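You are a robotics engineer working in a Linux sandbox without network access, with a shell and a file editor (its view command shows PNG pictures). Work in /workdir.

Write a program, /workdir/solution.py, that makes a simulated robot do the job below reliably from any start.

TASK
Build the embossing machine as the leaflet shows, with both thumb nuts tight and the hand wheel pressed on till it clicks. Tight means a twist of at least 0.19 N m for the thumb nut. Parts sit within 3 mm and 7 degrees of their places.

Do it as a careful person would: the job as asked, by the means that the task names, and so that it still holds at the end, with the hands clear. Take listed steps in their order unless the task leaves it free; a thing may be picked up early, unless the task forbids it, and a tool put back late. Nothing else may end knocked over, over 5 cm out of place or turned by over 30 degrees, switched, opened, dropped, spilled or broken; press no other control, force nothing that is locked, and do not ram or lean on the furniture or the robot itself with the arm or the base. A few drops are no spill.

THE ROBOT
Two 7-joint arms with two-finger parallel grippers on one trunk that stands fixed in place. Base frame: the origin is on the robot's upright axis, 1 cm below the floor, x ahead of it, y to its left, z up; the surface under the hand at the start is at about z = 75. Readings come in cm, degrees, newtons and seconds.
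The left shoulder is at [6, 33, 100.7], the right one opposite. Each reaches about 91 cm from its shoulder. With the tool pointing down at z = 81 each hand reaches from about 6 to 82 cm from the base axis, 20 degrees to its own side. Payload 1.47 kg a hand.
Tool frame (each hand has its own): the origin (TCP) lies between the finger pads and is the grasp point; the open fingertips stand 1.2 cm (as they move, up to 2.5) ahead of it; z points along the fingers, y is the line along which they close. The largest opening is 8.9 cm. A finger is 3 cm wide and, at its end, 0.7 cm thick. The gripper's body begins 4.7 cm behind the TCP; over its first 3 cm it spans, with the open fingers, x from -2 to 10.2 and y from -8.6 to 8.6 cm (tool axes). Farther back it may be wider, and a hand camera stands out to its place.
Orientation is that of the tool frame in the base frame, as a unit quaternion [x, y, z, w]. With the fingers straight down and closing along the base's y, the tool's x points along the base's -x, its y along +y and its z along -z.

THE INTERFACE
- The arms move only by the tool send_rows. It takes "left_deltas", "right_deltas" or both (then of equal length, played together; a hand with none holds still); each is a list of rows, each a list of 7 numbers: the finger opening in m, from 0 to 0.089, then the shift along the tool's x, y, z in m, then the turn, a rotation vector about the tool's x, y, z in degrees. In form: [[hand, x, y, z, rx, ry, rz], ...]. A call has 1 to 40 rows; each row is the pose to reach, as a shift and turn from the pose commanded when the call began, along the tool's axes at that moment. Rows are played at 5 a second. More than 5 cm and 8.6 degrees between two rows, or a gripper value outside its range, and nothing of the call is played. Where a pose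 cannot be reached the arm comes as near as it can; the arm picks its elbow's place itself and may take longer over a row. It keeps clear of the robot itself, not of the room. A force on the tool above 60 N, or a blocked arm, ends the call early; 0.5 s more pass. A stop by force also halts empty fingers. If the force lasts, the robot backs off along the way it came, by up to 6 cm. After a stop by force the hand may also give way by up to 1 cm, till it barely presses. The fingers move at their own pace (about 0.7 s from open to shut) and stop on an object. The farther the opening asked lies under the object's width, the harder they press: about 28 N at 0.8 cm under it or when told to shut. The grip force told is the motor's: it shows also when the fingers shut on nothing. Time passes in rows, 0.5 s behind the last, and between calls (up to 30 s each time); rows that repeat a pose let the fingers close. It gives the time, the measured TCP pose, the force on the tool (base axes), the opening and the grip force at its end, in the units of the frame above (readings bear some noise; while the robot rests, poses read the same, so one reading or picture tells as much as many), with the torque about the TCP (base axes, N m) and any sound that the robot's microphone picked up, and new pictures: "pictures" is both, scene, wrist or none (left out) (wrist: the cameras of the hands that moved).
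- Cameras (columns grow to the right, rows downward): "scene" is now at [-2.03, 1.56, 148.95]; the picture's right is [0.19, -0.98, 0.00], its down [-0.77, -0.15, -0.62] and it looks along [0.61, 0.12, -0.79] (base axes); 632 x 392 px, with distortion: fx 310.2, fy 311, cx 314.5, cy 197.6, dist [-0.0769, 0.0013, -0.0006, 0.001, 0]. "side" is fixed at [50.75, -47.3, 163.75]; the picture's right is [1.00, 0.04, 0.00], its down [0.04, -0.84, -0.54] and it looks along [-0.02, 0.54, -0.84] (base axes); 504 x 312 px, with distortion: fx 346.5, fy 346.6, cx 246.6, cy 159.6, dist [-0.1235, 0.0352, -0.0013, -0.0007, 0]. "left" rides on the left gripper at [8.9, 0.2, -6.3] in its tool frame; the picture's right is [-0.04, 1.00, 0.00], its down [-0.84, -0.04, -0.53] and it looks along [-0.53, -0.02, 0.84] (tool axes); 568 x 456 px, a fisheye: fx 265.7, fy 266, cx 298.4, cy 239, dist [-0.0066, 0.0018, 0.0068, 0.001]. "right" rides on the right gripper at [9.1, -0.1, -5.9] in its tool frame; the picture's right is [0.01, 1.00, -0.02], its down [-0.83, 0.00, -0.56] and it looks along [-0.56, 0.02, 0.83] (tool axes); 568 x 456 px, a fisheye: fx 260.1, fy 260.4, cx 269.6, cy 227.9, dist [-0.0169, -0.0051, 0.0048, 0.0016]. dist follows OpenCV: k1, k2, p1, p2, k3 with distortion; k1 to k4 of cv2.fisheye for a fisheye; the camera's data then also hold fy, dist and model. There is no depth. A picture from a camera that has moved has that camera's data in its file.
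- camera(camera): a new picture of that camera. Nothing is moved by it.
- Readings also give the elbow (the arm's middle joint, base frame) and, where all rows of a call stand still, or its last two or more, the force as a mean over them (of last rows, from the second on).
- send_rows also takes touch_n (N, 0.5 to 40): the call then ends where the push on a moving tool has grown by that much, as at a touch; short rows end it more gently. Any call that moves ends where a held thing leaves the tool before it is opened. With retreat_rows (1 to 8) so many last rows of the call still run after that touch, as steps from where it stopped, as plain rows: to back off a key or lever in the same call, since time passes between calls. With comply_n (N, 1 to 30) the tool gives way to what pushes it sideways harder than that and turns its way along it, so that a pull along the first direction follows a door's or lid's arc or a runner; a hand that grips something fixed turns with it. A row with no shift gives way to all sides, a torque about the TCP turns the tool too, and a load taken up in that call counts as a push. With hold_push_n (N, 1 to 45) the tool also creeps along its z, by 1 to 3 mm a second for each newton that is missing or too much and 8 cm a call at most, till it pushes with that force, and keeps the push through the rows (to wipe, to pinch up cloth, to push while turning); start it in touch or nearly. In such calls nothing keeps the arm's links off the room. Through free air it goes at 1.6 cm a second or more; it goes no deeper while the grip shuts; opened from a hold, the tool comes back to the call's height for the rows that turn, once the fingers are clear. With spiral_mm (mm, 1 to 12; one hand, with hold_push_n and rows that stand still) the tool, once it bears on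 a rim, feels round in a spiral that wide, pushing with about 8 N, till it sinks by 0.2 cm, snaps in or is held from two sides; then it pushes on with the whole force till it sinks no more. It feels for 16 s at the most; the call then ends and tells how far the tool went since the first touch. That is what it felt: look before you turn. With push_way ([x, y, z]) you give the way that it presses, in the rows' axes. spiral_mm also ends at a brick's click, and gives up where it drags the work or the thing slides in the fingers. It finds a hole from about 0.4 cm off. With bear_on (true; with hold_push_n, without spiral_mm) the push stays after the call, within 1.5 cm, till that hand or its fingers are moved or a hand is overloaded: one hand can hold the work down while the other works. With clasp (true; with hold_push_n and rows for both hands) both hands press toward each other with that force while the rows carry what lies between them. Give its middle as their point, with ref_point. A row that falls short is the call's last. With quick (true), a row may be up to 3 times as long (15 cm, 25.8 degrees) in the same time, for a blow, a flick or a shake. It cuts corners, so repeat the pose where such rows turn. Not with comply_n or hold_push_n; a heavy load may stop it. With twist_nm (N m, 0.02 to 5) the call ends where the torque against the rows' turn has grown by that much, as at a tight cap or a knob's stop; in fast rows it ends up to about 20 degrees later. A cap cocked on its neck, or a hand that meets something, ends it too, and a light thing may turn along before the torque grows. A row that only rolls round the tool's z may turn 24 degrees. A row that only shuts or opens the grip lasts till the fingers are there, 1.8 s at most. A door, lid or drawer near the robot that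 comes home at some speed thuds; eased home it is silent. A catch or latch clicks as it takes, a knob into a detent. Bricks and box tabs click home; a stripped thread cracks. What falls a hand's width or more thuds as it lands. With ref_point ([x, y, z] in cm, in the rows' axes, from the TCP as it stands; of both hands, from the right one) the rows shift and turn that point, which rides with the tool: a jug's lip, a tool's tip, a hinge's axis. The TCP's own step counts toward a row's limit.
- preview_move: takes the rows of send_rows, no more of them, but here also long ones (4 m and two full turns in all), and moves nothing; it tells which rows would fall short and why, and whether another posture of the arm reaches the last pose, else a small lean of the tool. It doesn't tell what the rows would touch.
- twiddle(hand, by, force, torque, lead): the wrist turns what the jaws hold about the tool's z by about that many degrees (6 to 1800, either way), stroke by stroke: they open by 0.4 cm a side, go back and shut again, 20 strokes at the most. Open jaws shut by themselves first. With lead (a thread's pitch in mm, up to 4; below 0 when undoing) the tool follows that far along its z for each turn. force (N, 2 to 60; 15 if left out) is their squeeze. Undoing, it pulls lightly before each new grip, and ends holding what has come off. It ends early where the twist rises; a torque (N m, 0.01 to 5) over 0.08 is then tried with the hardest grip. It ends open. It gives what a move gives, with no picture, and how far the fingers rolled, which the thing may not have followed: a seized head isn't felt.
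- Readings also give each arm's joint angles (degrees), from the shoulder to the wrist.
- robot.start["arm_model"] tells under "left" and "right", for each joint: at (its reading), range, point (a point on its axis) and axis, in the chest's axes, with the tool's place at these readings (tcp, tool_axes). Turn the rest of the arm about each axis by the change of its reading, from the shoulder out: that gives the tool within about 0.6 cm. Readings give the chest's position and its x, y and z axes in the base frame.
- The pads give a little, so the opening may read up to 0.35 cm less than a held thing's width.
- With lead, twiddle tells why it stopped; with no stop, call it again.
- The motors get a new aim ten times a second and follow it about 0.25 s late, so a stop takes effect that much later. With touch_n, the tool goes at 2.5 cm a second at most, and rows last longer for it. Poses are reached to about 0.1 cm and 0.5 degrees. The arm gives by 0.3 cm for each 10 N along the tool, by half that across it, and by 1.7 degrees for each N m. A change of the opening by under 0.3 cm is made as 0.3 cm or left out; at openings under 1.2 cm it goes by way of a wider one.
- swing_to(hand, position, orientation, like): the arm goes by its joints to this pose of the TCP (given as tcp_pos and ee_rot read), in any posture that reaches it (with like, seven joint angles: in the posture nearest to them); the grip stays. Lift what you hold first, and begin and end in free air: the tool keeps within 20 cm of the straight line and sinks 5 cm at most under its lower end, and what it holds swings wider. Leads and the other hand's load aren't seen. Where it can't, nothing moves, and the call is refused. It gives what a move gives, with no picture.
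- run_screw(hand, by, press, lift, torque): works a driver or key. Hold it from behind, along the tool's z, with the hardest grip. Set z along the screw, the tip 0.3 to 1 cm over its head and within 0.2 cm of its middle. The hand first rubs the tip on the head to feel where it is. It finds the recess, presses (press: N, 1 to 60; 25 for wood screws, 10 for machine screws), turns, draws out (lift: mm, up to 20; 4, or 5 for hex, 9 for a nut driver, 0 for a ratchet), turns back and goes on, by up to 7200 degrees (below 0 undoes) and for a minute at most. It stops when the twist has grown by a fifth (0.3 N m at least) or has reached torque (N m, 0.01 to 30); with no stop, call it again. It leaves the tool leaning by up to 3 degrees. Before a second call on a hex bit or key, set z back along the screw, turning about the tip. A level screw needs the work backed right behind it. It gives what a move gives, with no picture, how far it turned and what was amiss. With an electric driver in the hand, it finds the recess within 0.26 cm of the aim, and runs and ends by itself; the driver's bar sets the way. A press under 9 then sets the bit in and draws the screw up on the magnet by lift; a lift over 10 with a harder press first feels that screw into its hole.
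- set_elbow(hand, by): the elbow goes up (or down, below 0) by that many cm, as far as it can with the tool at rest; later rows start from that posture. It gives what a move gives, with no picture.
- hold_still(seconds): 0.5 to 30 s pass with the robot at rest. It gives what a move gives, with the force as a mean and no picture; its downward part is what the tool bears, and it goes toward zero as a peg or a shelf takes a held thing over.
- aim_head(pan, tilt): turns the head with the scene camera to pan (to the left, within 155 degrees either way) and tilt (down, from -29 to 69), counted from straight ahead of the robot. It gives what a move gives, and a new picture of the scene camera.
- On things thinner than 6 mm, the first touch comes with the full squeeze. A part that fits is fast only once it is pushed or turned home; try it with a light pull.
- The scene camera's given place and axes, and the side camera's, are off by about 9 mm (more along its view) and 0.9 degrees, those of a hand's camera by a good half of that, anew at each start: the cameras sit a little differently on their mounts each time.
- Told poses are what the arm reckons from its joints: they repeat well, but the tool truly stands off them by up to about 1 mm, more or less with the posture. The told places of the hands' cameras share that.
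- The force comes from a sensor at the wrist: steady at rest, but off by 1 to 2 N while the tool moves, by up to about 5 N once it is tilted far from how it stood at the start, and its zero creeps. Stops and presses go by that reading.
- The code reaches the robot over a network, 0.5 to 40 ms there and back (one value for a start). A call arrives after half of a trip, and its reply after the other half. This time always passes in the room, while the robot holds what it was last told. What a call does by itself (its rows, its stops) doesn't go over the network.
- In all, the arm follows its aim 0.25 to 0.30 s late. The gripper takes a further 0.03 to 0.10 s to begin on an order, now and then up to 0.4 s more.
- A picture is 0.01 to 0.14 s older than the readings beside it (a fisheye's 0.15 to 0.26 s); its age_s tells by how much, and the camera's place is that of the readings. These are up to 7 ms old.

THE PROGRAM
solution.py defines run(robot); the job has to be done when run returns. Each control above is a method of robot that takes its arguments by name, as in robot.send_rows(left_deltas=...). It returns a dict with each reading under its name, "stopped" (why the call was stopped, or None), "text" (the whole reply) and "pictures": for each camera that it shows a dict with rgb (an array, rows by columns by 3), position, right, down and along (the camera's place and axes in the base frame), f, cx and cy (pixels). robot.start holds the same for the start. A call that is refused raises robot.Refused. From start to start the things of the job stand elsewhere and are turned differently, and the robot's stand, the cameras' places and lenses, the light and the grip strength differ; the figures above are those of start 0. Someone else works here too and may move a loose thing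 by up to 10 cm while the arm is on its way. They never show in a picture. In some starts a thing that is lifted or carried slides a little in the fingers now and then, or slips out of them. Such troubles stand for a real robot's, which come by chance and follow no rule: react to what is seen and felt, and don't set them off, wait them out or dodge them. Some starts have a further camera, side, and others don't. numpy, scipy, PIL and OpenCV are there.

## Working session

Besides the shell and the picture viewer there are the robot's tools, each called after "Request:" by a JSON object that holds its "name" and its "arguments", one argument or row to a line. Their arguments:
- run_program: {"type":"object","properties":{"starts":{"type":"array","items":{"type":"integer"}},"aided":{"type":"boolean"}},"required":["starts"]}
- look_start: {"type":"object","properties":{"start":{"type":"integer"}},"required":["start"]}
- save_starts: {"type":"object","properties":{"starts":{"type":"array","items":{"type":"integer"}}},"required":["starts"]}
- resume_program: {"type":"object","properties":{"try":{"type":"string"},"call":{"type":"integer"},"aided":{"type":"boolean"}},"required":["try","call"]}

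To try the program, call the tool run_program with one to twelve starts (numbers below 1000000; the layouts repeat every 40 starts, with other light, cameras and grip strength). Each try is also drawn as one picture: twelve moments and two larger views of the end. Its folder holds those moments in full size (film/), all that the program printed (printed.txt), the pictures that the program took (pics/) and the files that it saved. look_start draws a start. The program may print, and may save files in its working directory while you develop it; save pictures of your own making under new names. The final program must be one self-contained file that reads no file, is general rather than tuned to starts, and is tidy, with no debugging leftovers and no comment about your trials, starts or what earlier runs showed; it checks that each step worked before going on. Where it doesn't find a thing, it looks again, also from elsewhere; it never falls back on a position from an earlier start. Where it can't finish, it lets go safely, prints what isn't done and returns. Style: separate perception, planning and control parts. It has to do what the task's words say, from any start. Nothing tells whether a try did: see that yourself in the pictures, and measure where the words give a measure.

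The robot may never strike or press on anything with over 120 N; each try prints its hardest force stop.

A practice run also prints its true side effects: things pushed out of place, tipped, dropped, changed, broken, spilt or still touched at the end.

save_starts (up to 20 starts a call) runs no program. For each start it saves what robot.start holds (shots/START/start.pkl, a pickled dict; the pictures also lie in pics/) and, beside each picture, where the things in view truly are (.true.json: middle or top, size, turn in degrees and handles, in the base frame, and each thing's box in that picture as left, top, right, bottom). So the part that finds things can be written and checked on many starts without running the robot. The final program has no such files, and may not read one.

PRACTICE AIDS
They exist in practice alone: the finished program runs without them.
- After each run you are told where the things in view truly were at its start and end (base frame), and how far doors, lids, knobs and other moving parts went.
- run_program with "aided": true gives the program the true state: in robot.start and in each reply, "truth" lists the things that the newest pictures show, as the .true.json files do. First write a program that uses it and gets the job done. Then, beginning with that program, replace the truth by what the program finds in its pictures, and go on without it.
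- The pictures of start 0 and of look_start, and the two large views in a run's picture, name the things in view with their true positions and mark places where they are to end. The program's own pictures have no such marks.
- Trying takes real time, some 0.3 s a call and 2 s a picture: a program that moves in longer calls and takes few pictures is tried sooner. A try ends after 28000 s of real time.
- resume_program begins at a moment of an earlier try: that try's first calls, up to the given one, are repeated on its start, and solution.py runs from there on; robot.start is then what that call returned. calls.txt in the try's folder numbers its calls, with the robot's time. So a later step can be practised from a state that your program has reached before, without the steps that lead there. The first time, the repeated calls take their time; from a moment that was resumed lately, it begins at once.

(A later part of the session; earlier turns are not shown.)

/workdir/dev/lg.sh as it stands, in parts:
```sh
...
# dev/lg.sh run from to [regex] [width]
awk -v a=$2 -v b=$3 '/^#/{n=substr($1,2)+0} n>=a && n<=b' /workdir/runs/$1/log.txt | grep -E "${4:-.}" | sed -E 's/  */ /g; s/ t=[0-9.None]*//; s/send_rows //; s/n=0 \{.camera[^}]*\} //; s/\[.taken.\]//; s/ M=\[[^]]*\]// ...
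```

```bash
cd /workdir && cat src/d_finding.py
```

```text
MOUNT_SPREADS = [0.4, 0.4, 0.8, 0.25, 0.25, 0.25]
SHAKE_SPREADS = [0.02, 0.02, 0.02, 0.05, 0.05, 0.05]
LEVEL = [2, 2, 0, 0, 0, 10]
FREE = [1, 1, 1, 8, 8, 8]
FRAME_SEEN, PART_SEEN, BOARD_SEEN, LOAD_SEEN = 0.36, 0.33, 0.22, 0.2


def mount_from_pads(views):
    """A first estimate of how far a hand's camera sits off its told place, from where it shows the finger pads."""
    shifts = grid(1.5, 0.125, np.arange(-2.2, 2.3, 0.2))
    scores = match_scores([(view, view.pads) for view in views],
                          shifts @ (inv(views[0].tool) @ views[0].pose)[:3, :3].T, 0.18)
    return views[0].mount_error @ shift(*-shifts[(scores - 0.02 * norm(shifts, axis=1)).argmax()])


def calibrate(frame, views_by_hand):
    """Fits the frame, its scale and the mounts of the hands' cameras together, and corrects the views."""
    listed = [(hand, view) for hand, views in enumerate(views_by_hand) for view in views]

    def split(values):
        steps = [from_step(step) for step in values[1:].reshape(-1, 6)]
        return Body("frame", frame.pose @ steps[0], frame.scale + values[0]), steps[1:], steps[-len(listed):]

    def sightings(values):
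        body, mounts, shakes = split(values)
        pairs = []
        for (hand, view), shake in zip(listed, shakes):
            lens, told = view.pose @ inv(mounts[hand]), inv(view.told)
            pairs += [(view, body.at(lens @ shake @ told @ body.pose)), (view, view.pads.at(lens @ told @ view.tool))]
        return pairs

    spreads = [0.1, 2, 2, 2, 0, 0, 9] + MOUNT_SPREADS * len(views_by_hand) + SHAKE_SPREADS * len(listed)
    guess = np.concatenate([np.zeros(7), *(to_step(views[0].mount_error) for views in views_by_hand), np.zeros(6 * len(listed))])
    values, support = fit_edges(sightings, spreads, (12, 9, 6, 4, 3, 2, 2), first_guess=guess)
    frame, mounts, _ = split(values)
    for hand, view in listed:
        view.correct(mounts[hand])
    return frame, support


def colour_spots(views, colour, size, centre, extent, count, screens=()):
    """The places on the level of the centre where a patch of that colour and size stands out most."""
    places = centre + grid(extent, size / 5)
    side = round(np.sqrt(len(places)))
    total, seen_by = np.zeros((side, side)), np.zeros((side, side))
    for view in views:
        shown = view.shows(places, view.screens(screens)).reshape(side, side).astype(float)
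        tint = view.tint(view.pixels(places), colour).reshape(side, side)
        tint = shown * (tint - (np.median(tint[shown > 0]) if shown.any() else 0))
        inner, outer = (ndimage.gaussian_filter(tint, sigma) / (ndimage.gaussian_filter(shown, sigma) + 1e-3)
                        for sigma in (1.3, 4.0))
        total += shown * (inner - 0.6 * outer)
        seen_by += shown
    value = total / (seen_by + 0.3)
    peaks = np.flatnonzero((value == ndimage.maximum_filter(value, 7)) & (value > 0.05))
    return places[peaks[np.argsort(-value.ravel()[peaks])[:count]]]


def spun(kind, place, scale, yaws, rest=np.eye(4)):
    return [Body(kind, shift(*place) @ turn("z", yaw) @ rest, scale) for yaw in yaws]


def merit_of(body, support, views, screens):
    """How surely, up to 1, the views show the body there: by its edges, its colour, and how much of it is in sight."""
    shares = sorted(len(view.outline(body, screens)[0]) / max(len(body.shape.edges_seen(carry(inv(body.placement), view.eye))), 1)
                    for view in views)
    in_sight = min(1.0, np.mean(shares[-2:]) / 0.75)
    return support * in_sight * likeness(body, views, screens)


def best_fit(bodies, views, spreads, reaches=(5, 3, 2, 2), screens=()):
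    """The best of some guesses after each was moved onto its edges, and how well it matches (up to 1)."""
    fits = [refine(body, views, spreads, reaches, screens) for body in bodies]
    return max(((body, merit_of(body, support, views, screens)) for body, support in fits),
               key=lambda fit: fit[1], default=(None, 0.0))


def find_frame_roughly(view, level):
    """The frame as the scene camera shows it, and how well it matches."""
    guesses = []
    for spot in colour_spots([view], "purple", 14, np.array([65, 0, level + DECK]), 45, 3):
        guesses += best_few(sweep(spun("frame", spot - (0, 0, DECK), 1.0, range(-180, 0, 10)), [view], grid(5, 0.5), 0.7))
    return best_fit(guesses, [view], LEVEL)


def align_scene(view, frame):
    """Shifts the scene camera so that it shows the frame where the hands' cameras found it."""
    shown = best_fit(best_few(sweep([frame], [view], grid(4, 0.4), 0.5)), [view], [2, 2, 0, 0, 0, 1])[0]
    view.correct(inv(view.told) @ shift(*(frame.middle - shown.middle)) @ view.pose)


def find_boards(view, frame):
    """The two dark boards on which the kit is laid out, and how well the poorer one matches."""
    fits = {"roller board": [], "fittings board": []}
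    for spot in colour_spots([view], "dark", 16, frame.pose[:3, 3], 42, 6):
        for kind, found in fits.items():
            guesses = sweep(spun(kind, spot, frame.scale, range(-180, 0, 6)), [view], grid(7, 0.5), 0.7, [frame])
            found.append(best_fit(best_few(guesses), [view], LEVEL, screens=[frame]))
    pairs = [(a, b) for a, b in itertools.product(*fits.values()) if gap(a[0].pose, b[0].pose)[0] > 17]
    a, b = max(pairs, key=lambda pair: pair[0][1] + pair[1][1], default=[(None, 0.0)] * 2)
    return [a[0], b[0]], min(a[1], b[1])


def find_leaflet(views, frame):
    """The leaflet, which stands behind the kit, and how well it matches."""
    guesses = spun("leaflet", frame.pose[:3, 3] + (30, 0, 0), 1.0, range(-135, -44, 3))
    return best_fit(best_few(sweep(guesses, views, grid(24, 0.8), 1.4), 6), views, LEVEL, (9, 5, 3, 2), [frame])


def find_table_edge(view, things):
    """A point on the table's front edge, and the direction into the table."""
    corners = np.vstack([carry(thing.placement, thing.shape.solids[0]) for thing in things])
    middle, best = np.r_[corners[:, :2].mean(0), corners[:, 2].min()], (0, None, None)
    for yaw in range(-16, 17):
        inward, along = turn("z", yaw)[:3, :2].T
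        depths = ((corners - middle) @ inward).min() + np.arange(1.0, -13, -0.25)
        points = middle + depths[:, None, None] * inward + np.arange(-40, 40, 2.0)[:, None] * along
        colours = np.log(np.maximum(view.colours(view.pixels(points)), 0) + 10)
        steps = np.percentile(norm(colours[4:] - colours[:-4], axis=2), 35, axis=1)
        first = np.argmax(steps > 0.5 * steps.max())
        first += steps[first:first + 5].argmax()
        if steps[first] > best[0]:
            best = steps[first], middle + depths[first + 2] * inward, inward
    return best[1:]


def refit_board(board, views, screens):
    """A board fitted anew from close by, and how well it matches."""
    guesses = spun(board.kind, board.pose[:3, 3], board.scale, heading(board.pose) + np.arange(0, 360, 90))
    guesses = best_few(sweep(guesses, views, grid(3, 0.3), 0.5, screens), 4)
    return best_fit(guesses, views, LEVEL, (8, 5, 3, 2), screens)


# How parts are looked for: the size and height of the patch of colour that they show (none, where their colour
# tells too little), how far they may lie from its middle, the pitch of the search, the step and the period of
# their yaw when upright, and the heights over the ground at which rails, cradles or a peg may carry them.
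SEARCHES = {
    "platform": ((5.5, 3.7), 3.0, 0.35, 9, 180, (0,)),
    "bridge": ((7.0, 1.3), 5.4, 0.45, 6, 180, (0.1, 0.8, 1.5)),
    "wheel": ((4.0, 3.9), 2.1, 0.3, 12, 360, (0, 0.65)),
    "block": ((1.7, 1.1), 0.9, 0.15, 18, 360, (0,)),
    "nut": (None, 2.4, 0.2, 15, 15, (0,)),
    "short roller": (None, 3.0, 0.5, 8, 360, (0, 0.6)),
}


def search_kind(kind):
    """Both rollers are looked for by what they have in common."""
    return "short roller" if kind == "long roller" else kind


def settle(guesses, views, world):
    """The best fit of a resting part. It is taken to lie askew only where that matches clearly better."""
    levelled, reaches, screens = guesses, (6, 4, 3, 2, 2), world.things()
    if guesses[0].kind.endswith("roller"):
        levelled = guesses = guesses[:3] + [guess.at(guess.pose @ turn("z", 180)) for guess in guesses[:2]]
    if guesses[0].radius < 3:
        reaches, lying = (3, 2, 2), [laid_flat(guess, world.ground(guess.middle[None])[0]) for guess in guesses]
        levelled = [flat if np.less(gap(flat.pose, guess.pose), (0.35, 8)).all() else guess for flat, guess in zip(lying, guesses)]
    level, askew = best_fit(levelled, views, LEVEL, reaches, screens), best_fit(guesses, views, FREE, reaches, screens)
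    if guesses[0].kind == "bridge":
        # The plate looks the same upside down; it can lie so only where the handle has room under it.
        overturned = askew[0].at(askew[0].pose @ shift(z=BRIDGE_PLATE * world.scale) @ turn("x", 180))
        overturned, merit = best_fit([overturned], views, FREE, reaches, screens)
        if merit > askew[1] + 0.1 and (overturned.probes[:, 2] - world.ground(overturned.probes)).min() > -0.45:
            askew = overturned, merit
    return askew if askew[1] > level[1] + (0.03 if levelled == guesses else 0.12) else level


def overlap(a, b):
    """Whether two bodies claim the same room."""
    return a.kind == b.kind and norm(a.middle - b.middle) < 0.5 * a.radius or (b.distance(a.probes) < -0.1).mean() > 0.15


def is_post(body, world):
    """Whether what looks like a block is the brass post that carries the hand wheel."""
    point = np.array([[*body.middle[:2], world.table + 3.0]])
    return body.kind == "block" and world.boards[1].distance(point)[0] < 1.0


def find_parts(kind, rests, count, views, centre, extent, world):
    """The best matches of a part round a place on the table, apart from the others, with their merits."""
    patch, stray, pitch, step, period, heights = SEARCHES[kind]
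    part, others, centre = Body(kind, np.eye(4), world.scale), world.things(), np.r_[centre[:2], world.table]
    if patch:
        above = (0, 0, BOARD + patch[1])
        spots = colour_spots(views, COLOURS[kind], patch[0], centre + above, extent, 2 * count + 3, others) - above
    else:
        spots = centre + grid(max(extent - stray, 0), 2 * stray)
    candidates = []
    for tipped, rest in enumerate(rests):
        matches = []
        for spot in spots:
            shifts = grid(stray, pitch, part.scale * np.array((0,) if tipped else heights))
            shifts[:, 2] += world.ground(spot + shifts) - world.table
            yaws = range(0, period if abs(rest[2, 2]) > 0.99 else 360, step)
            fits = sweep([part.at(set_on(part, spot, turn("z", yaw) @ rest)) for yaw in yaws], views, shifts, 1.3 * pitch,
                         others if stray < 1 else ())
            matches.append((best_few(fits), fits[0][1]))
        for guesses in best_few(matches, 2 * count + 3):
            body, merit = settle(guesses, views, world)
            candidates.append((body, 0.85 * merit if tipped else merit))
    found = []
    for body, merit in ranked(candidates):
        rivals = [world.frame, world.leaflet] + world.fitted + world.loose + [other for other, _ in found]
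        if world.inside_edge(body.middle) > -2.5 and not is_post(body, world) and not any(overlap(body, other) for other in rivals):
            found.append((body, merit))
    return found[:count]


def reconcile(part, views, screens):
    """A small part where the last view shows it, turned as all show it, although they disagree a little on its place."""
    def sightings(values):
        pose = shift(*part.middle) @ from_step(values) @ shift(*-part.middle) @ part.pose
        return [(view, part.at(shift(*offset) @ pose)) for view, offset in zip(views, values[6:].reshape(-1, 3))]

    return sightings(fit_edges(sightings, [2, 2, 0.1, 0, 0, 10] + [0.06] * 3 * len(views), (4, 3, 2, 2), screens)[0])[-1][1]


def refit_part(part, views, world):
    """A part that was seen before, fitted anew near its place, and how well it matches. A nut's turn does not show."""
    pitch, yaws = (0.15, range(-18, 19, 9)) if part.radius < 3 else (0.25, (-5, 0, 5))
    turned = [part.at(shift(*part.middle) @ turn("z", yaw) @ shift(*-part.middle) @ part.pose) for yaw in yaws]
    seen, merit = settle([part] + best_few(sweep(turned, views, grid(5 * pitch, pitch), 1.3 * pitch, world.things())), views, world)
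    if part.radius < 3:
        seen = reconcile(seen, views, world.things())
    if part.kind == "nut":
        seen = seen.at(seen.pose @ turn("z", -heading(inv(part.pose) @ seen.pose)))
    return seen, merit


def review_part(part, views, world):
    """A part fitted anew from close by. A small one may prove to lie otherwise than it seemed from afar."""
    fits = [refit_part(part, views, world)]
    if part.radius < 3 and fits[0][1] < 0.55:
        fits += [refit_part(other, views, world) for other, _ in find_parts(part.kind, RESTS[part.kind], 1, views, part.middle, 1.5, world)]
    return ranked(fits)[0]


def refit_frame(world, views, pose):
    """The frame fitted anew near a pose, and the share of its edges found."""
    frame, spreads = world.frame.at(pose), [1, 1, 0.02, 0, 0, 5]
    screens = [part.at(pose @ part.pose) for part in world.built.values()] + world.loose
    turned = [frame.at(pose @ turn("z", yaw)) for yaw in np.linspace(-6, 6, 9)]
    fits = [refine(guess, views, spreads, (4, 3, 2, 2), screens)
            for guess in [frame] + best_few(sweep(turned, views, grid(0.9, 0.1), 0.13, screens), 2)]
    fits.append(refine(frame, views, spreads, (8, 5, 3, 2, 2), screens))
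    return max(fits, key=lambda fit: fit[1] - 0.1 * gap(fit[0].pose, pose)[0])


def find_moved_frame(world, views):
    """The frame wherever it has been pushed, and the share of its edges found."""
    machine = world.machine
    guesses = [machine.at(machine.pose @ turn("z", yaw)) for yaw in range(-60, 61, 4)]
    poses = [refine(guess, views, LEVEL, (14, 10, 7, 5, 3))[0].pose for guess in best_few(sweep(guesses, views, grid(12, 0.4), 0.5), 6)]
    return ranked(refit_frame(world, views, pose) for pose in poses + [machine.pose])[0]


def refit_load(load, views, screens):
    """A held part, in the tool's axes, as the views show it, and the share of its edges found.

    It is taken to have slid along the pads, or swivelled between them, only where that matches clearly better.
    A small part that has slid far counts as not seen, since one camera can't tell its distance.
    """
    def slid(pose, step):
        return shift(z=1.5) @ from_step(step) @ shift(z=-1.5) @ pose

    def edges_shown(held):
        return len(views[0].outline(held.at(tool @ held.pose), screens)[0])

    def fit(guess, slide, swivel, reaches, doubt):
        step, support = fit_edges(lambda step: [(view, load.at(view.tool @ slid(guess, step))) for view in views],
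                                  [slide, 0.02, slide, 0.1, swivel, 0.1], reaches, screens)
        seen = load.at(slid(guess, step))
        support *= min(1.0, edges_shown(seen) / max(edges_shown(load), 1))
        unsure = small and norm(seen.middle - load.middle) < 0.2 and gap(seen.pose, load.pose)[1] < 5.5
        return (load if unsure else seen, support), support - doubt

    small, tool = load.radius < 3, views[0].tool
    fits = [fit(load.pose, 0.02, 0.1, (3, 2, 2), 0.0), fit(load.pose, 0.12, 0.1, (9, 6, 4, 2, 2), 0.05 if small else 0.015),
            fit(load.pose, 0.2, 6, (12, 9, 6, 4, 3, 2, 2), 0.15 if small else 0.045)]
    if ranked(fits)[0][1] < (0.25 if small else 0.6):
        swivelled = [load.at(tool @ slid(load.pose, (0, 0, 0, 0, angle, 0))) for angle in range(-70, 71, 5)]
        shifts = grid(1.5, 0.1)[:, [0, 2, 1]] @ tool[:3, :3].T
        fits += [fit(inv(tool) @ guess.pose, 0.1, 4, (4, 3, 2, 2), 0.15) for guess in best_few(sweep(swivelled, views, shifts, 0.13, screens))]
    seen, support = best_few(fits)[0]
    return (load, 0.0) if small and norm(seen.middle - load.middle) > 0.35 else (seen, support)


def find_seated(part, way_in, views, screens):
    """A part as the views show it in its seat or short of it, and how surely (up to 1) it is there."""
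    short = best_few(sweep([part], views, np.linspace(0, 1, 15)[:, None] * way_in, 0.2, screens))[0]
    fits = []
    for guess, doubt in ((part, 0.0), (short, 0.1)):
        seen, support = refine(guess, views, [0.2, 0.2, 0.2, 3, 3, 5], screens=screens)
        merit = support * (1.0 if part.kind == "wheel" else np.sqrt(contrast(seen, views, screens)))
        fits.append(((seen, merit), merit - doubt))
    return best_few(fits)[0]


def shaft_end_merit(roller, views, screens):
    """How clearly a roller shows the longer shaft that takes the hand wheel."""
    return refine(Body("shaft end", roller.pose, roller.scale), views, [0.01, 0.01, 0, 0, 0, 0], (2,), screens)[1]


class World:
    """What is known of the table and of the things on it."""

    def __init__(self, frame, leaflet):
        self.frame, self.leaflet = frame, leaflet
        self.table = frame.pose[2, 3]
        self.boards, self.edge = [], None
        self.loose, self.built, self.failed_grips = [], {}, []

    @property
    def scale(self):
        return self.frame.scale

    @property
    def fitted(self):
        return [part.at(self.frame.pose @ part.pose) for part in self.built.values()]

    @property
    def machine(self):
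        """The frame and the parts in it as one body."""
        solids = [carry(part.placement, solid) / self.scale for part in self.built.values() for solid in part.shape.solids]
        return Body("machine", self.frame.pose, self.scale, Shape(self.frame.shape.solids + solids, 0.4))

    def things(self, but=None):
        return [thing for thing in [self.frame, self.leaflet] + self.fitted + self.boards + self.loose if thing is not but]

    def ground(self, places):
        """The height of the table, board, deck or bridge under each place."""
        slabs = [(board, BOARD) for board in self.boards] + [(self.frame, DECK)]
        slabs += [(part, BRIDGE_PLATE) for part in self.fitted if part.kind == "bridge"]
        heights = np.full(len(places), self.table)
        for slab, thickness in slabs:
            top = slab.pose[2, 3] + self.scale * thickness
            heights[slab.distance(places * (1, 1, 0) + (0, 0, top - 0.2)) < 0] = top
        return heights

    def inside_edge(self, points):
        """How far points lie behind the table's front edge."""
        return (points - self.edge[0]) @ self.edge[1]
```

```bash
cd /workdir && for d in runs/02[6-9]_* runs/03* runs/040*; do grep -A2 -E '>> stroke .* True' $d/log.txt | sed -E 's/  */ /g' | awk -v d=$(basename $d) '/stroke/{s=$3" "$4} /^#/{k++; match($0,/F=\[[^]]*\]/); f=substr($0,RSTART,RLENGTH); if(k%2==0) printf "%s %s %s\n", d, s, f}'; done | awk '{split($0,a,/[\[\],]/); if (a[4]+0 < -1.5 || ($3>140 || $3<40)) print}' | head -70; echo; cat runs/03*/log.txt runs/040*/log.txt | grep '>> frame ' | grep -v wide | awk '{printf "%.1f\n", int($3*10)/10}' | sort | uniq -c
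```

```text
026_start23 1 86 F=[0.8, -0.6, -1.7]
027_start22 0 85 F=[-0.6, -0.7, -1.6]
027_start22 0 82 F=[-0.6, -0.8, -1.6]
027_start22 0 86 F=[-0.5, -0.7, -1.6]
027_start22 0 86 F=[-0.6, -0.9, -1.7]
027_start22 1 47 F=[-0.8, -0.6, -1.8]
027_start22 0 62 F=[-0.9, -0.5, -1.6]
027_start22 0 54 F=[-1.3, -0.8, -1.6]
027_start22 0 52 F=[-1.7, -0.9, -1.6]
027_start22 0 61 F=[-1.5, -0.7, -1.7]
032_start0 86 143 F=[0.0, 0.3, -0.3]
032_start0 42 5 F=[0.8, -0.1, -0.8]
032_start22 84 161 F=[0.2, 0.7, -0.1]
032_start22 46 168 F=[-0.2, 0.5, -0.5]
032_start31 75 177 F=[0.3, -0.2, -0.3]
032_start32 93 18 F=[-0.5, 0.0, -0.2]
032_start34 86 170 F=[-1.0, 0.0, -1.0]
032_start35 78 36 F=[-0.4, 0.2, -0.5]
032_start35 84 17 F=[-0.3, 0.5, -0.4]
032_start36 76 19 F=[0.1, -0.8, -0.5]
032_start37 76 16 F=[-0.4, -0.4, -0.3]
032_start7 77 171 F=[-0.4, 0.3, 0.3]
033_start45 76 20 F=[0.1, -0.6, -0.4]
033_start46 82 168 F=[-0.1, 0.0, 0.0]
033_start48 72 162 F=[-0.8, -0.5, -0.3]
033_start49 81 143 F=[-0.3, 0.6, 0.5]
033_start49 78 18 F=[-0.4, 0.5, 0.7]
033_start56 61 156 F=[-0.6, 1.0, -0.1]
033_start56 52 167 F=[-0.6, 0.8, 0.1]
033_start58 67 176 F=[-0.2, 0.2, 0.4]
033_start58 47 170 F=[-0.1, 0.2, 0.7]
033_start78 78 164 F=[-0.1, 0.1, -0.4]
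033_start78 74 17 F=[-0.2, 0.2, 0.0]
040_start100 67 144 F=[0.3, -0.7, 0.4]
040_start119 68 174 F=[0.8, 0.5, -0.3]
040_start119 67 170 F=[-0.1, -0.1, 0.5]
040_start41 67 170 F=[-0.9, -0.2, 0.6]
040_start50 67 173 F=[0.5, -0.6, 0.1]
040_start51 67 142 F=[-0.2, 0.0, 0.0]
040_start54 67 168 F=[-0.3, 0.5, -16.4]
040_start54 112 172 F=[0.2, 0.8, 0.4]
040_start55 67 171 F=[-0.2, -0.5, 0.2]
040_start99 67 165 F=[1.9, -1.8, -2.5]

      3 0.1
      3 0.2
     21 0.3
     58 0.4
     67 0.5
    154 0.6
    622 0.7
    464 0.8
     17 0.9grep: runs/028_start22/log.txt: No such file or directory
grep: runs/029_start22/log.txt: No such file or directory
```

```bash
cd /workdir && for d in runs/02[6-9]_* runs/03* runs/040*; do awk -v d=$(basename $d) '/=====/{s=$3" "$4" "$5} />> frame /{ if ($3=="wide") {print d, s, $0} else if ($3<0.5) print d, s, $0}' $d/log.txt; done | sed -E 's/  */ /g; s/true-est//' | cut -c1-170 | head -90
```

```text
026_start12 thumb nut at >> frame 0.37 [-0.06 0.98 -0. 0. 0. -7.32]  [-0.47 0.13 0.05] yaw -4.9 tilt 0
026_start12 rear feed platform >> frame 0.38 [-0.13 -0.09 0.01 0. 0. -0.69]  [0.17 0.17 0.03] yaw -0.4 tilt 0
026_start12 front feed platform >> frame 0.49 [-0.13 0.18 -0.01 0. 0. 1.28]  [ 0.06 -0.15 0.03] yaw -1.4 tilt 0
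026_start12 front feed platform >> frame 0.45 [-0.01 -0.04 -0.01 0. 0. -0.09]  [ 0.07 -0.11 0.04] yaw -1.3 tilt 0
026_start12 front feed platform >> frame 0.34 [ 0.04 0.04 -0. 0. 0. -0.19]  [ 0.03 -0.14 0.04] yaw -0.1 tilt 0
026_start13 top bridge hover >> frame 0.48 [-0.14 0.06 -0.01 0. 0. -0.22]  [ 0. -0.15 0.02] yaw -0.3 tilt 0
026_start13 rear feed platform >> frame 0.39 [ 0.01 0.06 -0. 0. 0. -0.34]  [-0.03 0.07 0.02] yaw 0.4 tilt 0
026_start13 front feed platform >> frame 0.41 [-0.01 -0.08 -0.01 0. 0. -0.37]  [-0.06 -0.13 0.03] yaw -0.1 tilt 0
026_start14 top bridge hover >> frame 0.47 [-0.03 -0.02 -0.01 0. 0. 0.02]  [ 0.06 0.08 -0.02] yaw 0.3 tilt 0
026_start14 rear feed platform >> frame 0.46 [-0.02 -0.05 -0.01 0. 0. -0.6 ]  [ 0.04 0. -0.08] yaw 0.9 tilt 0
026_start14 rear feed platform >> frame 0.37 [-0.01 -0.03 -0.01 0. 0. 0.75]  [ 0.05 0.04 -0.07] yaw 0.1 tilt 0
026_start14 front feed platform >> frame 0.14 [ 0.04 0.1 -0. 0. 0. -0.06]  [-0.04 0.06 -0.06] yaw 0.3 tilt 0
026_start17 rear feed platform >> frame 0.42 [-0.08 0.01 -0.01 0. 0. -0.98]  [-0.01 0.08 0.04] yaw -0.4 tilt 0
026_start17 front feed platform >> frame 0.42 [ 0.02 0.03 -0.01 0. 0. -0.23]  [ 0.03 -0.08 0.04] yaw -0.7 tilt 0
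026_start17 hand wheel hover >> frame 0.47 [ 0.06 0.03 -0.01 0. 0. 0.28]  [0.2 0.03 0.05] yaw 0.1 tilt 0
026_start21 top bridge hover >> frame 0.47 [-0.01 0.02 -0. 0. 0. 0.04]  [-0.11 0. -0.06] yaw 0.4 tilt 0
026_start21 rear feed platform >> frame 0.42 [ 0.01 0.05 -0.01 0. 0. 0.38]  [ 0.06 0.07 -0.06] yaw -0.5 tilt 0
026_start21 front feed platform >> frame 0.43 [ 0.02 -0.06 -0. 0. 0. -0.05]  [ 0.07 -0.06 -0.06] yaw -0.7 tilt 0
026_start21 hand wheel hover >> frame 0.47 [-0.02 -0.21 -0.01 0. 0. 2.33]  [ 0.18 0.07 -0.04] yaw -1.0 tilt 0
026_start23 rear feed platform >> frame 0.43 [-0.06 0.02 -0.02 0. 0. -0.2 ]  [ 0.04 0.01 -0. ] yaw -0.4 tilt 0
026_start23 front feed platform >> frame 0.43 [-0.01 0.04 -0. 0. 0. -0.02]  [-0.02 0.04 -0.01] yaw -0.1 tilt 0
026_start3 long roller call >> frame 0.06 [0.01 0.01 0. 0. 0. 0.95]  [2.14 7.81 0.17] yaw -38.5 tilt 1
026_start3 long roller call >> frame wide 0.67 [ 2.19 7.81 0.02 0. 0. -37.27]  [-0.03 0.01 0.15] yaw -0.3 tilt 1
026_start3 lower bearing block >> frame 0.11 [-0.05 -0.05 0. 0. 0. -0.38]  [1.82 3.9 0.17] yaw -30.9 tilt 1
026_start3 lower bearing block >> frame wide 0.62 [ 1.76 3.87 0. 0. 0. -31.54]  [ 0.01 -0.02 0.17] yaw 0.3 tilt 1
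026_start3 top bridge hover >> frame 0.48 [0.02 0.01 0.01 0. 0. 0.21]  [-0.05 -0.08 -0.04] yaw -0.2 tilt 1
026_start3 rear feed platform >> frame 0.44 [-0.01 -0.01 0. 0. 0. 0.43]  [-0.02 0.03 -0.06] yaw 0.5 tilt 1
026_start3 front feed platform >> frame 0.35 [ 0.01 0.03 -0. 0. 0. 0.22]  [-0.25 0.19 -0.03] yaw -0.0 tilt 1
026_start3 hand wheel call >> frame 0.47 [ 0.15 0.1 -0. 0. 0. -0.12]  [-0.12 -0.03 -0.03] yaw -0.3 tilt 0
026_start4 rear feed platform >> frame 0.45 [-0.04 0.06 -0. 0. 0. -0.21]  [-0.01 0.06 -0.03] yaw 0.3 tilt 0
026_start4 front feed platform >> frame 0.37 [-0.02 -0.09 -0.01 0. 0. 0.09]  [ 0.03 0. -0.01] yaw -0.5 tilt 0
027_start0 top bridge hover >> frame 0.44 [0. 0.01 0. 0. 0. 0.14]  [ 0.09 0.02 -0.02] yaw 0.0 tilt 0
027_start0 rear feed platform >> frame 0.48 [-0.04 0.03 -0.01 0. 0. 0.08]  [ 0.06 0.09 -0.06] yaw -0.6 tilt 0
027_start0 front feed platform >> frame 0.43 [ 0.01 0.06 -0. 0. 0. -0.36]  [ 0.08 -0.03 -0.05] yaw -0.1 tilt 0
027_start0 hand wheel call >> frame 0.48 [ 0.12 0.05 -0. 0. 0. -1.06]  [-0.01 -0.06 -0.05] yaw 0.8 tilt 0
027_start0 hand wheel call >> frame 0.45 [ 0.06 0.03 -0. 0. 0. -1.11]  [ 0.03 -0.02 -0.04] yaw 0.8 tilt 0
027_start0 hand wheel call >> frame 0.0 [0. 0. 0. 0. 0. 0.]  [ 0.22 0.03 -0.04] yaw -0.2 tilt 0
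027_start0 hand wheel call >> frame wide 0.62 [-0.29 0.32 -0. 0. 0. 2.84]  [ 0.03 -0.04 -0.03] yaw -0.1 tilt 0
027_start2 top bridge hover >> frame 0.48 [ 0.01 0.02 -0.01 0. 0. 0.09]  [ 0.08 0.06 -0.06] yaw 0.4 tilt 0
027_start2 rear feed platform >> frame 0.35 [-0. -0.08 -0.01 0. 0. -0.07]  [ 0.02 0.04 -0.05] yaw -0.5 tilt 0
027_start2 front feed platform >> frame 0.46 [-0.03 0.02 -0. 0. 0. 0.2 ]  [ 0.08 -0.03 -0.06] yaw -1.0 tilt 0
027_start2 front feed platform >> frame 0.38 [ 0.04 0.05 -0. 0. 0. -0.02]  [ 0.01 -0.08 -0.05] yaw -0.7 tilt 0
027_start2 hand wheel hover >> frame 0.49 [ 0.1 0.06 -0. 0. 0. -0.53]  [ 0.16 -0.03 -0.05] yaw -0.8 tilt 0
027_start24 long roller call >> frame 0.29 [ 0.58 1.03 -0. 0. 0. -5.43]  [-0.18 0.56 0.1 ] yaw -6.4 tilt 0
027_start24 long roller call >> frame wide 0.74 [ 0.39 1.69 -0.03 0. 0. -11.45]  [ 0.01 -0.1 0.12] yaw -0.4 tilt 0
027_start24 top bridge hover >> frame 0.45 [-0. -0.02 -0. 0. 0. -0.07]  [ 0.06 -0.02 0.04] yaw -0.4 tilt 0
027_start24 rear feed platform >> frame 0.42 [ 0. -0.04 -0.01 0. 0. 0.26]  [-0.02 0.07 0.07] yaw -0.5 tilt 0
027_start24 front feed platform >> frame 0.48 [ 0.03 -0.03 0.01 0. 0. -0.17]  [-0.03 0.05 0.08] yaw -0.3 tilt 0
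027_start24 front feed platform >> frame 0.38 [ 0.02 -0.02 -0.01 0. 0. -0.35]  [-0.04 0.05 0.09] yaw 0.1 tilt 0
027_start25 top bridge hover >> frame 0.47 [-0.04 -0.01 -0. 0. 0. 0.04]  [-0.01 -0.02 0.02] yaw 0.3 tilt 0
027_start25 rear feed platform >> frame 0.4 [ 0.04 -0.09 -0.01 0. 0. -0.02]  [0.01 0.09 0.04] yaw 0.2 tilt 0
027_start25 front feed platform >> frame 0.36 [ 0.07 -0. -0. 0. 0. -0.53]  [-0.05 -0.06 0.03] yaw 0.2 tilt 0
027_start27 top bridge hover >> frame 0.49 [-0. 0.02 -0.02 0. 0. -0.06]  [ 0.02 0.08 -0.08] yaw -0.0 tilt 0
027_start27 thumb nut at >> frame 0.17 [-0.04 0.08 0. 0. 0. -0.24]  [-0.49 1.7 -0.09] yaw -15.6 tilt 0
027_start27 rear feed platform >> frame 0.43 [ 0.01 0. -0.01 0. 0. 0.07]  [-0.03 0.02 -0.08] yaw -0.0 tilt 0
027_start27 front feed platform >> frame 0.38 [ 0.04 0.06 -0.01 0. 0. 0.25]  [-0.04 -0.14 -0.07] yaw -0.6 tilt 0
027_start28 rear feed platform >> frame 0.35 [-0.05 -0.01 0.01 0. 0. 0.03]  [0.05 0.18 0.02] yaw 0.4 tilt 0
027_start28 front feed platform >> frame 0.37 [-0.03 0.06 -0.01 0. 0. 0.81]  [ 0.01 -0.02 0.04] yaw -0.6 tilt 0
027_start29 rear feed platform >> frame 0.4 [ 0.04 0.02 -0. 0. 0. 0.87]  [ 0.01 -0.03 -0.11] yaw -0.7 tilt 0
027_start29 front feed platform >> frame 0.43 [ 0.03 -0.1 -0.02 0. 0. -1.04]  [ 0.03 0.06 -0.08] yaw 0.5 tilt 0
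027_start29 hand wheel hover >> frame 0.48 [-0.4 0.08 0. 0. 0. 0.31]  [ 0.31 -0. -0.09] yaw 0.5 tilt 0
027_start30 top bridge hover >> frame 0.46 [0.01 0. 0.01 0. 0. 0.04]  [0.01 0.03 0. ] yaw -0.1 tilt 0
027_start30 rear feed platform >> frame 0.42 [-0.02 -0.07 0. 0. 0. 0.02]  [0.03 0.16 0.02] yaw -0.0 tilt 0
027_start30 front feed platform >> frame 0.36 [ 0.01 0.09 -0. 0. 0. -0. ]  [-0.02 0.01 0.01] yaw 0.1 tilt 0
027_start7 rear feed platform >> frame 0.44 [-0.02 -0.07 -0.01 0. 0. -0.11]  [-0.04 0.1 -0.1 ] yaw -0.3 tilt 0
027_start7 front feed platform >> frame 0.39 [-0.01 0.24 -0. 0. 0. -0.17]  [ 0.01 -0.21 -0.11] yaw -0.4 tilt 0
030_start7 hand wheel hover >> frame 0.43 [ 0.02 -0.01 -0.01 0. 0. 1.11]  [ 0.11 -0.01 -0.1 ] yaw -0.4 tilt 0
032_start0 top bridge hover >> frame 0.45 [-0.01 0.02 -0. 0. 0. -0.04]  [0.04 0.01 0.03] yaw -0.4 tilt 0
032_start0 rear feed platform >> frame 0.46 [ 0.04 -0.03 -0.01 0. 0. 0.1 ]  [-0.03 0.22 -0. ] yaw -1.0 tilt 0
032_start0 front feed platform >> frame 0.49 [ 0.01 0.11 -0. 0. 0. -0.8 ]  [ 0.03 -0.03 0. ] yaw -0.1 tilt 0
032_start22 front feed platform >> frame 0.43 [-0.06 0.06 -0.01 0. 0. 0.33]  [-0.03 -0.1 0.01] yaw -0.1 tilt 0
032_start31 rear feed platform >> frame 0.41 [-0.09 -0.05 0. 0. 0. -0.64]  [-0.02 0.07 -0.05] yaw 0.1 tilt 0
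032_start31 front feed platform >> frame 0.41 [ 0.01 0.11 -0. 0. 0. 0.78]  [-0.09 -0.14 -0.05] yaw -1.2 tilt 0
032_start32 long roller call >> frame 0.32 [-0.69 0.68 -0. 0. 0. 7.94]  [ 0.38 0.32 -0.08] yaw 5.5 tilt 0
032_start32 long roller call >> frame wide 0.8 [-0.22 0.95 -0.01 0. 0. 13.12]  [-0.09 0.05 -0.07] yaw 0.3 tilt 0
032_start32 top bridge hover >> frame 0.47 [ 0.03 -0.01 -0.01 0. 0. -0.03]  [-0.09 0.06 -0.06] yaw 0.6 tilt 0
032_start32 rear feed platform >> frame 0.39 [-0.02 -0.04 -0.01 0. 0. -0.17]  [-0.06 0.05 -0.07] yaw 0.7 tilt 0
032_start32 front feed platform >> frame 0.42 [ 0.01 0.07 -0.01 0. 0. 0.66]  [-0.08 -0.05 -0.06] yaw -0.3 tilt 0
032_start33 rear feed platform >> frame 0.39 [ 0.01 -0.06 -0.01 0. 0. 0.23]  [-0. 0.15 0.03] yaw 0.0 tilt 0
032_start33 front feed platform >> frame 0.43 [ 0.02 -0.04 -0.01 0. 0. -0.19]  [-0.01 0.1 0.04] yaw 0.1 tilt 0
032_start34 rear feed platform >> frame 0.41 [-0.03 -0.04 0. 0. 0. -0.42]  [ 0.04 0.07 -0.04] yaw -0.1 tilt 0
032_start34 front feed platform >> frame 0.42 [-0.03 0.04 -0. 0. 0. 0.35]  [ 0.11 -0.02 -0.04] yaw -0.6 tilt 0
032_start35 top bridge hover >> frame 0.45 [-0. -0.02 0. 0. 0. 0.04]  [-0.02 0. -0.07] yaw 0.3 tilt 0
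032_start35 rear feed platform >> frame 0.27 [-0.64 -0.4 -0. 0. 0. 7.54]  [ 0.68 0.52 -0.1 ] yaw 6.7 tilt 0
032_start35 rear feed platform >> frame wide 0.72 [ 0.13 0.03 -0.01 0. 0. 14.54]  [-0.1 0.08 -0.09] yaw -0.3 tilt 0
032_start35 rear feed platform >> frame 0.49 [-0.04 -0.01 -0.01 0. 0. -0.09]  [ 0.02 0.12 -0.08] yaw -0.1 tilt 0
032_start35 rear feed platform >> frame 0.28 [ 0.03 -0.02 -0.01 0. 0. 0.82]  [-0.06 0.13 -0.08] yaw -1.1 tilt 0
032_start35 front feed platform >> frame 0.42 [ 0.01 0.02 -0.01 0. 0. -0.14]  [ 0. 0.07 -0.08] yaw -0.4 tilt 0
032_start36 rear feed platform >> frame 0.35 [ 0.01 0.02 -0.01 0. 0. 0.27]  [ 0.06 0.09 -0.01] yaw 0.2 tilt 0
032_start36 front feed platform >> frame 0.38 [ 0.09 -0.06 -0.01 0. 0. -0.02]  [-0.07 0.15 -0. ] yaw 0.4 tilt 0awk: fatal: cannot open file `runs/028_start22/log.txt' for reading: No such file or directory
awk: fatal: cannot open file `runs/029_start22/log.txt' for reading: No such file or directory
```

```bash
cd /workdir && for d in runs/03[23]* runs/040*; do echo "$(basename $d) $(awk '/===== hand wheel hover/{f=1} f && />> sits/' $d/log.txt | tail -1 | sed -E 's/  */ /g; s/true-est//')"; done; cat dev/log.py | head -90
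```

```text
032_start0 >> sits 0.81 [0.11 0.06 0.01] [ 0.44 -0.03 0.62]  [ 0.18 0.14 -0.01] yaw 0.6 tilt 90
032_start22 >> sits 0.8 [ 0.09 -0.05 0.01] [ 1.19 -0.29 0.03]  [-0.05 -0.12 0.05] yaw 0.8 tilt 90
032_start31 >> sits 0.81 [ 0.1 -0.07 -0.01] [-1.02 0.43 -0.83]  [ 0.08 -0.13 -0.1 ] yaw -0.3 tilt 90
032_start32 >> sits 0.83 [ 0.11 0.05 -0.04] [-0.15 -0.24 -0.15]  [ 0.07 -0.01 -0.05] yaw -18.4 tilt 90
032_start33 >> sits 0.78 [ 0.11 0.03 -0.02] [-0.46 0.06 -0.36]  [0.03 0.03 0.01] yaw -0.7 tilt 90
032_start34 >> sits 0.79 [ 0.1 -0.03 -0.04] [-1.27 0.27 -0.17]  [ 0.11 -0.04 -0.08] yaw -0.2 tilt 90
032_start35 >> sits 0.85 [ 0.05 -0.02 -0.04] [-0.06 0.11 -0.03]  [ 0.12 -0.06 -0.12] yaw 5.2 tilt 90
032_start36 >> sits 0.81 [-0. 0.04 -0.03] [-0.47 -0.05 0.59]  [ 0. -0.04 -0.06] yaw -0.1 tilt 90
032_start37 >> sits 0.81 [ 0.02 0.02 -0.05] [-0.87 -0.05 -0.07]  [0.01 0.02 0.09] yaw -0.0 tilt 90
032_start7 >> sits 0.76 [ 0.02 0.07 -0.03] [-0.83 0.23 0.23]  [-0.05 0.1 -0.03] yaw 0.1 tilt 90
033_start45 >> sits 0.74 [0.06 0.06 0.03] [0.23 0.62 0.3 ]  [ 0.02 0.02 -0.07] yaw -0.6 tilt 90
033_start46 >> sits 0.76 [ 0.03 -0.06 0.02] [ 0.07 0.69 -0.13]  [-0.03 -0.06 0.08] yaw 0.9 tilt 90
033_start48 >> sits 0.76 [-0.01 -0.04 0.04] [ 0.4 0.31 -0.34]  [-0.14 -0.04 0.03] yaw -1.1 tilt 90
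033_start49 >> sits 0.81 [ 0.08 -0.01 -0.02] [-0.48 -0.04 -0.26]  [ 0.12 -0. 0.04] yaw -10.2 tilt 90
033_start56 >> sits 0.83 [ 0.11 -0.04 -0.04] [-0.24 0.06 -0.35]  [ 0.18 -0.03 0. ] yaw -0.7 tilt 90
033_start58 >> sits 0.77 [-0.06 -0.03 -0.08] [ 2.97 0.24 -0.06]  [-0.1 -0. -0.01] yaw -0.4 tilt 90
033_start59 
033_start60 
033_start78 >> sits 0.76 [ 0.1 -0.07 -0.01] [-1.8 0.09 0.18]  [ 0.19 -0.1 -0.11] yaw -0.5 tilt 90
033_start79 
040_start100 >> sits 0.87 [ 0.06 -0. -0.05] [-0.96 0.11 0.05]  [ 0.1 0.05 -0.03] yaw -0.2 tilt 90
040_start119 >> sits 0.73 [ 0.08 0.02 -0.03] [0.4 0.18 0.35]  [ 0.06 0.08 -0.08] yaw 0.5 tilt 90
040_start41 >> sits 0.79 [ 0.05 -0.04 0.01] [-0.04 -0.03 -0.4 ]  [ 0.05 -0.27 0.02] yaw 4.6 tilt 90
040_start50 >> sits 0.73 [ 0.11 -0.01 -0.03] [ 1.99 0.49 -0.14]  [ 0.21 -0. -0.14] yaw -0.5 tilt 90
040_start51 >> sits 0.82 [ 0.14 -0.06 -0.07] [ 0.1 -0.1 -0.03]  [ 0.06 -0.05 -0.04] yaw -4.6 tilt 90
040_start52 
040_start54 
040_start55 >> sits 0.83 [ 0.11 0.07 -0.03] [-0.05 0.05 0.56]  [ 0.14 0.14 -0.08] yaw 1.4 tilt 90
040_start66 >> sits 0.82 [ 0.08 0.06 -0.04] [0.1 0.2 0.14]  [0.05 0.07 0.03] yaw 3.0 tilt 90
040_start99 >> sits 0.83 [ 0.07 0.06 -0.04] [0.61 0.14 0.22]  [ 0. 0.11 -0.07] yaw 1.2 tilt 90
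import pickle as _pk, time as _time
np.set_printoptions(precision=2, suppress=True, linewidth=200)
_VIEWS = []
_init = View.__init__
def _logged(self, picture, tool=None, opening=None, mount_error=None):
    _init(self, picture, tool, opening, mount_error)
    p = dict(picture); p['rgb'] = cv2.imencode('.png', np.asarray(picture['rgb'], np.uint8))[1]
    self.number = len(_VIEWS); _VIEWS.append(0)
    with open('views.pkl', 'ab') as f: _pk.dump(dict(picture=p, tool=tool, opening=opening, err=mount_error, tag=_TAG[0], truth=_TRUTH[0], state=_state()), f)
View.__init__ = _logged
_TAG = ['']; _TRUTH = [None]; _N = [0]
_call = Link.call
def _lc(self, control, **a):
    _N[0] += 1
    try: r = _call(self, control, **a)
    except Trouble as e:
        with open('log.txt', 'a') as f: f.write(f'#{_N[0]} {e}\n')
        raise
    if 'truth' in r and r.get('pictures'): _TRUTH[0] = r['truth']
    side = a.get('hand') or a.get('camera') or ('left' if 'left_deltas' in a else 'right')
    if control == 'camera': _TAG[0] = side
    with open('log.txt', 'a') as f:
        o = {k: (round(v, 2) if isinstance(v, float) else v) for k, v in a.items() if not k.endswith('deltas') and k not in ('position', 'orientation', 'like', 'hand')}
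        f.write(f"#{_N[0]} t={r.get('time')} {control} {side} n={len(a.get(side + '_deltas', []))} {o} ")
        if side + '_tcp_pos' in r and control != 'camera':
            f.write(f"p={r[side + '_tcp_pos']} F={r.get(side + '_mean force', r[side + '_contact_force'])} M={r[side + '_ft_torque']} w={r[side + '_grip_width']}/{r[side + '_grip_force']} q={[round(q) for q in r[side + '_joint angles']]}")
        if control == 'camera': f.write(f'view {len(_VIEWS)}')
        extra = [l for l in r['text'].split('\n') if not l.startswith(('left_', 'right_', 'chest', 'head pan', 'time', 'left joints', 'right joints', 'pictures'))]
        f.write(f" {extra if extra else ''}\n")
    return r
Link.call = _lc
def note(*a):
    with open('log.txt', 'a') as f: print('>>', *a, file=f)

_B = [None]; _binit = Bench.__init__
def _bi(self, robot): _binit(self, robot); _B[0] = self
Bench.__init__ = _bi
def _state():
    B = _B[0]; b = lambda x: x and (x.kind, x.pose, x.scale)
    if not B or not B.world: return None
    w = B.world
    return dict(frame=b(w.frame), leaflet=b(w.leaflet), boards=[b(x) for x in w.boards], loose=[b(x) for x in w.loose], built={k: b(x) for k, x in w.built.items()}, edge=w.edge, table=w.table,
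                arms={s: dict(mount_error=a.mount_error, grip=a.grip, load=b(a.load), load_width=getattr(a, 'load_width', 0)) for s, a in B.arms.items()}, parked=[a.side for a in B.parked], model=B.link.robot.start['arm_model'])
def checkpoint(builder, name, *extra):
    note('=====', name, 'call', _N[0], 'cpu', round(_time.process_time()))
    with open(f'state_{_N[0]}.pkl', 'wb') as f: _pk.dump(dict(_state(), extra=extra, name=name), f)
_NM = {'platform': 'feed platform', 'bridge': 'top bridge', 'wheel': 'hand wheel', 'nut': 'thumb nut', 'block': 'bearing block', 'frame': 'embosser frame'}
def off_truth(b):
    T = [t for t in _TRUTH[0] or [] if t['name'] == _NM.get(b.kind, b.kind)]
    if not T: return ''
    t = min(T, key=lambda t: norm(b.middle - t['centre']))
    return f"true-est {(np.array(t['centre']) - b.middle) @ _B[0].world.frame.pose[:3, :3]} yaw {wrap(t['yaw'] - heading(b.pose), 90):.1f} tilt {t['tilt']}"
```

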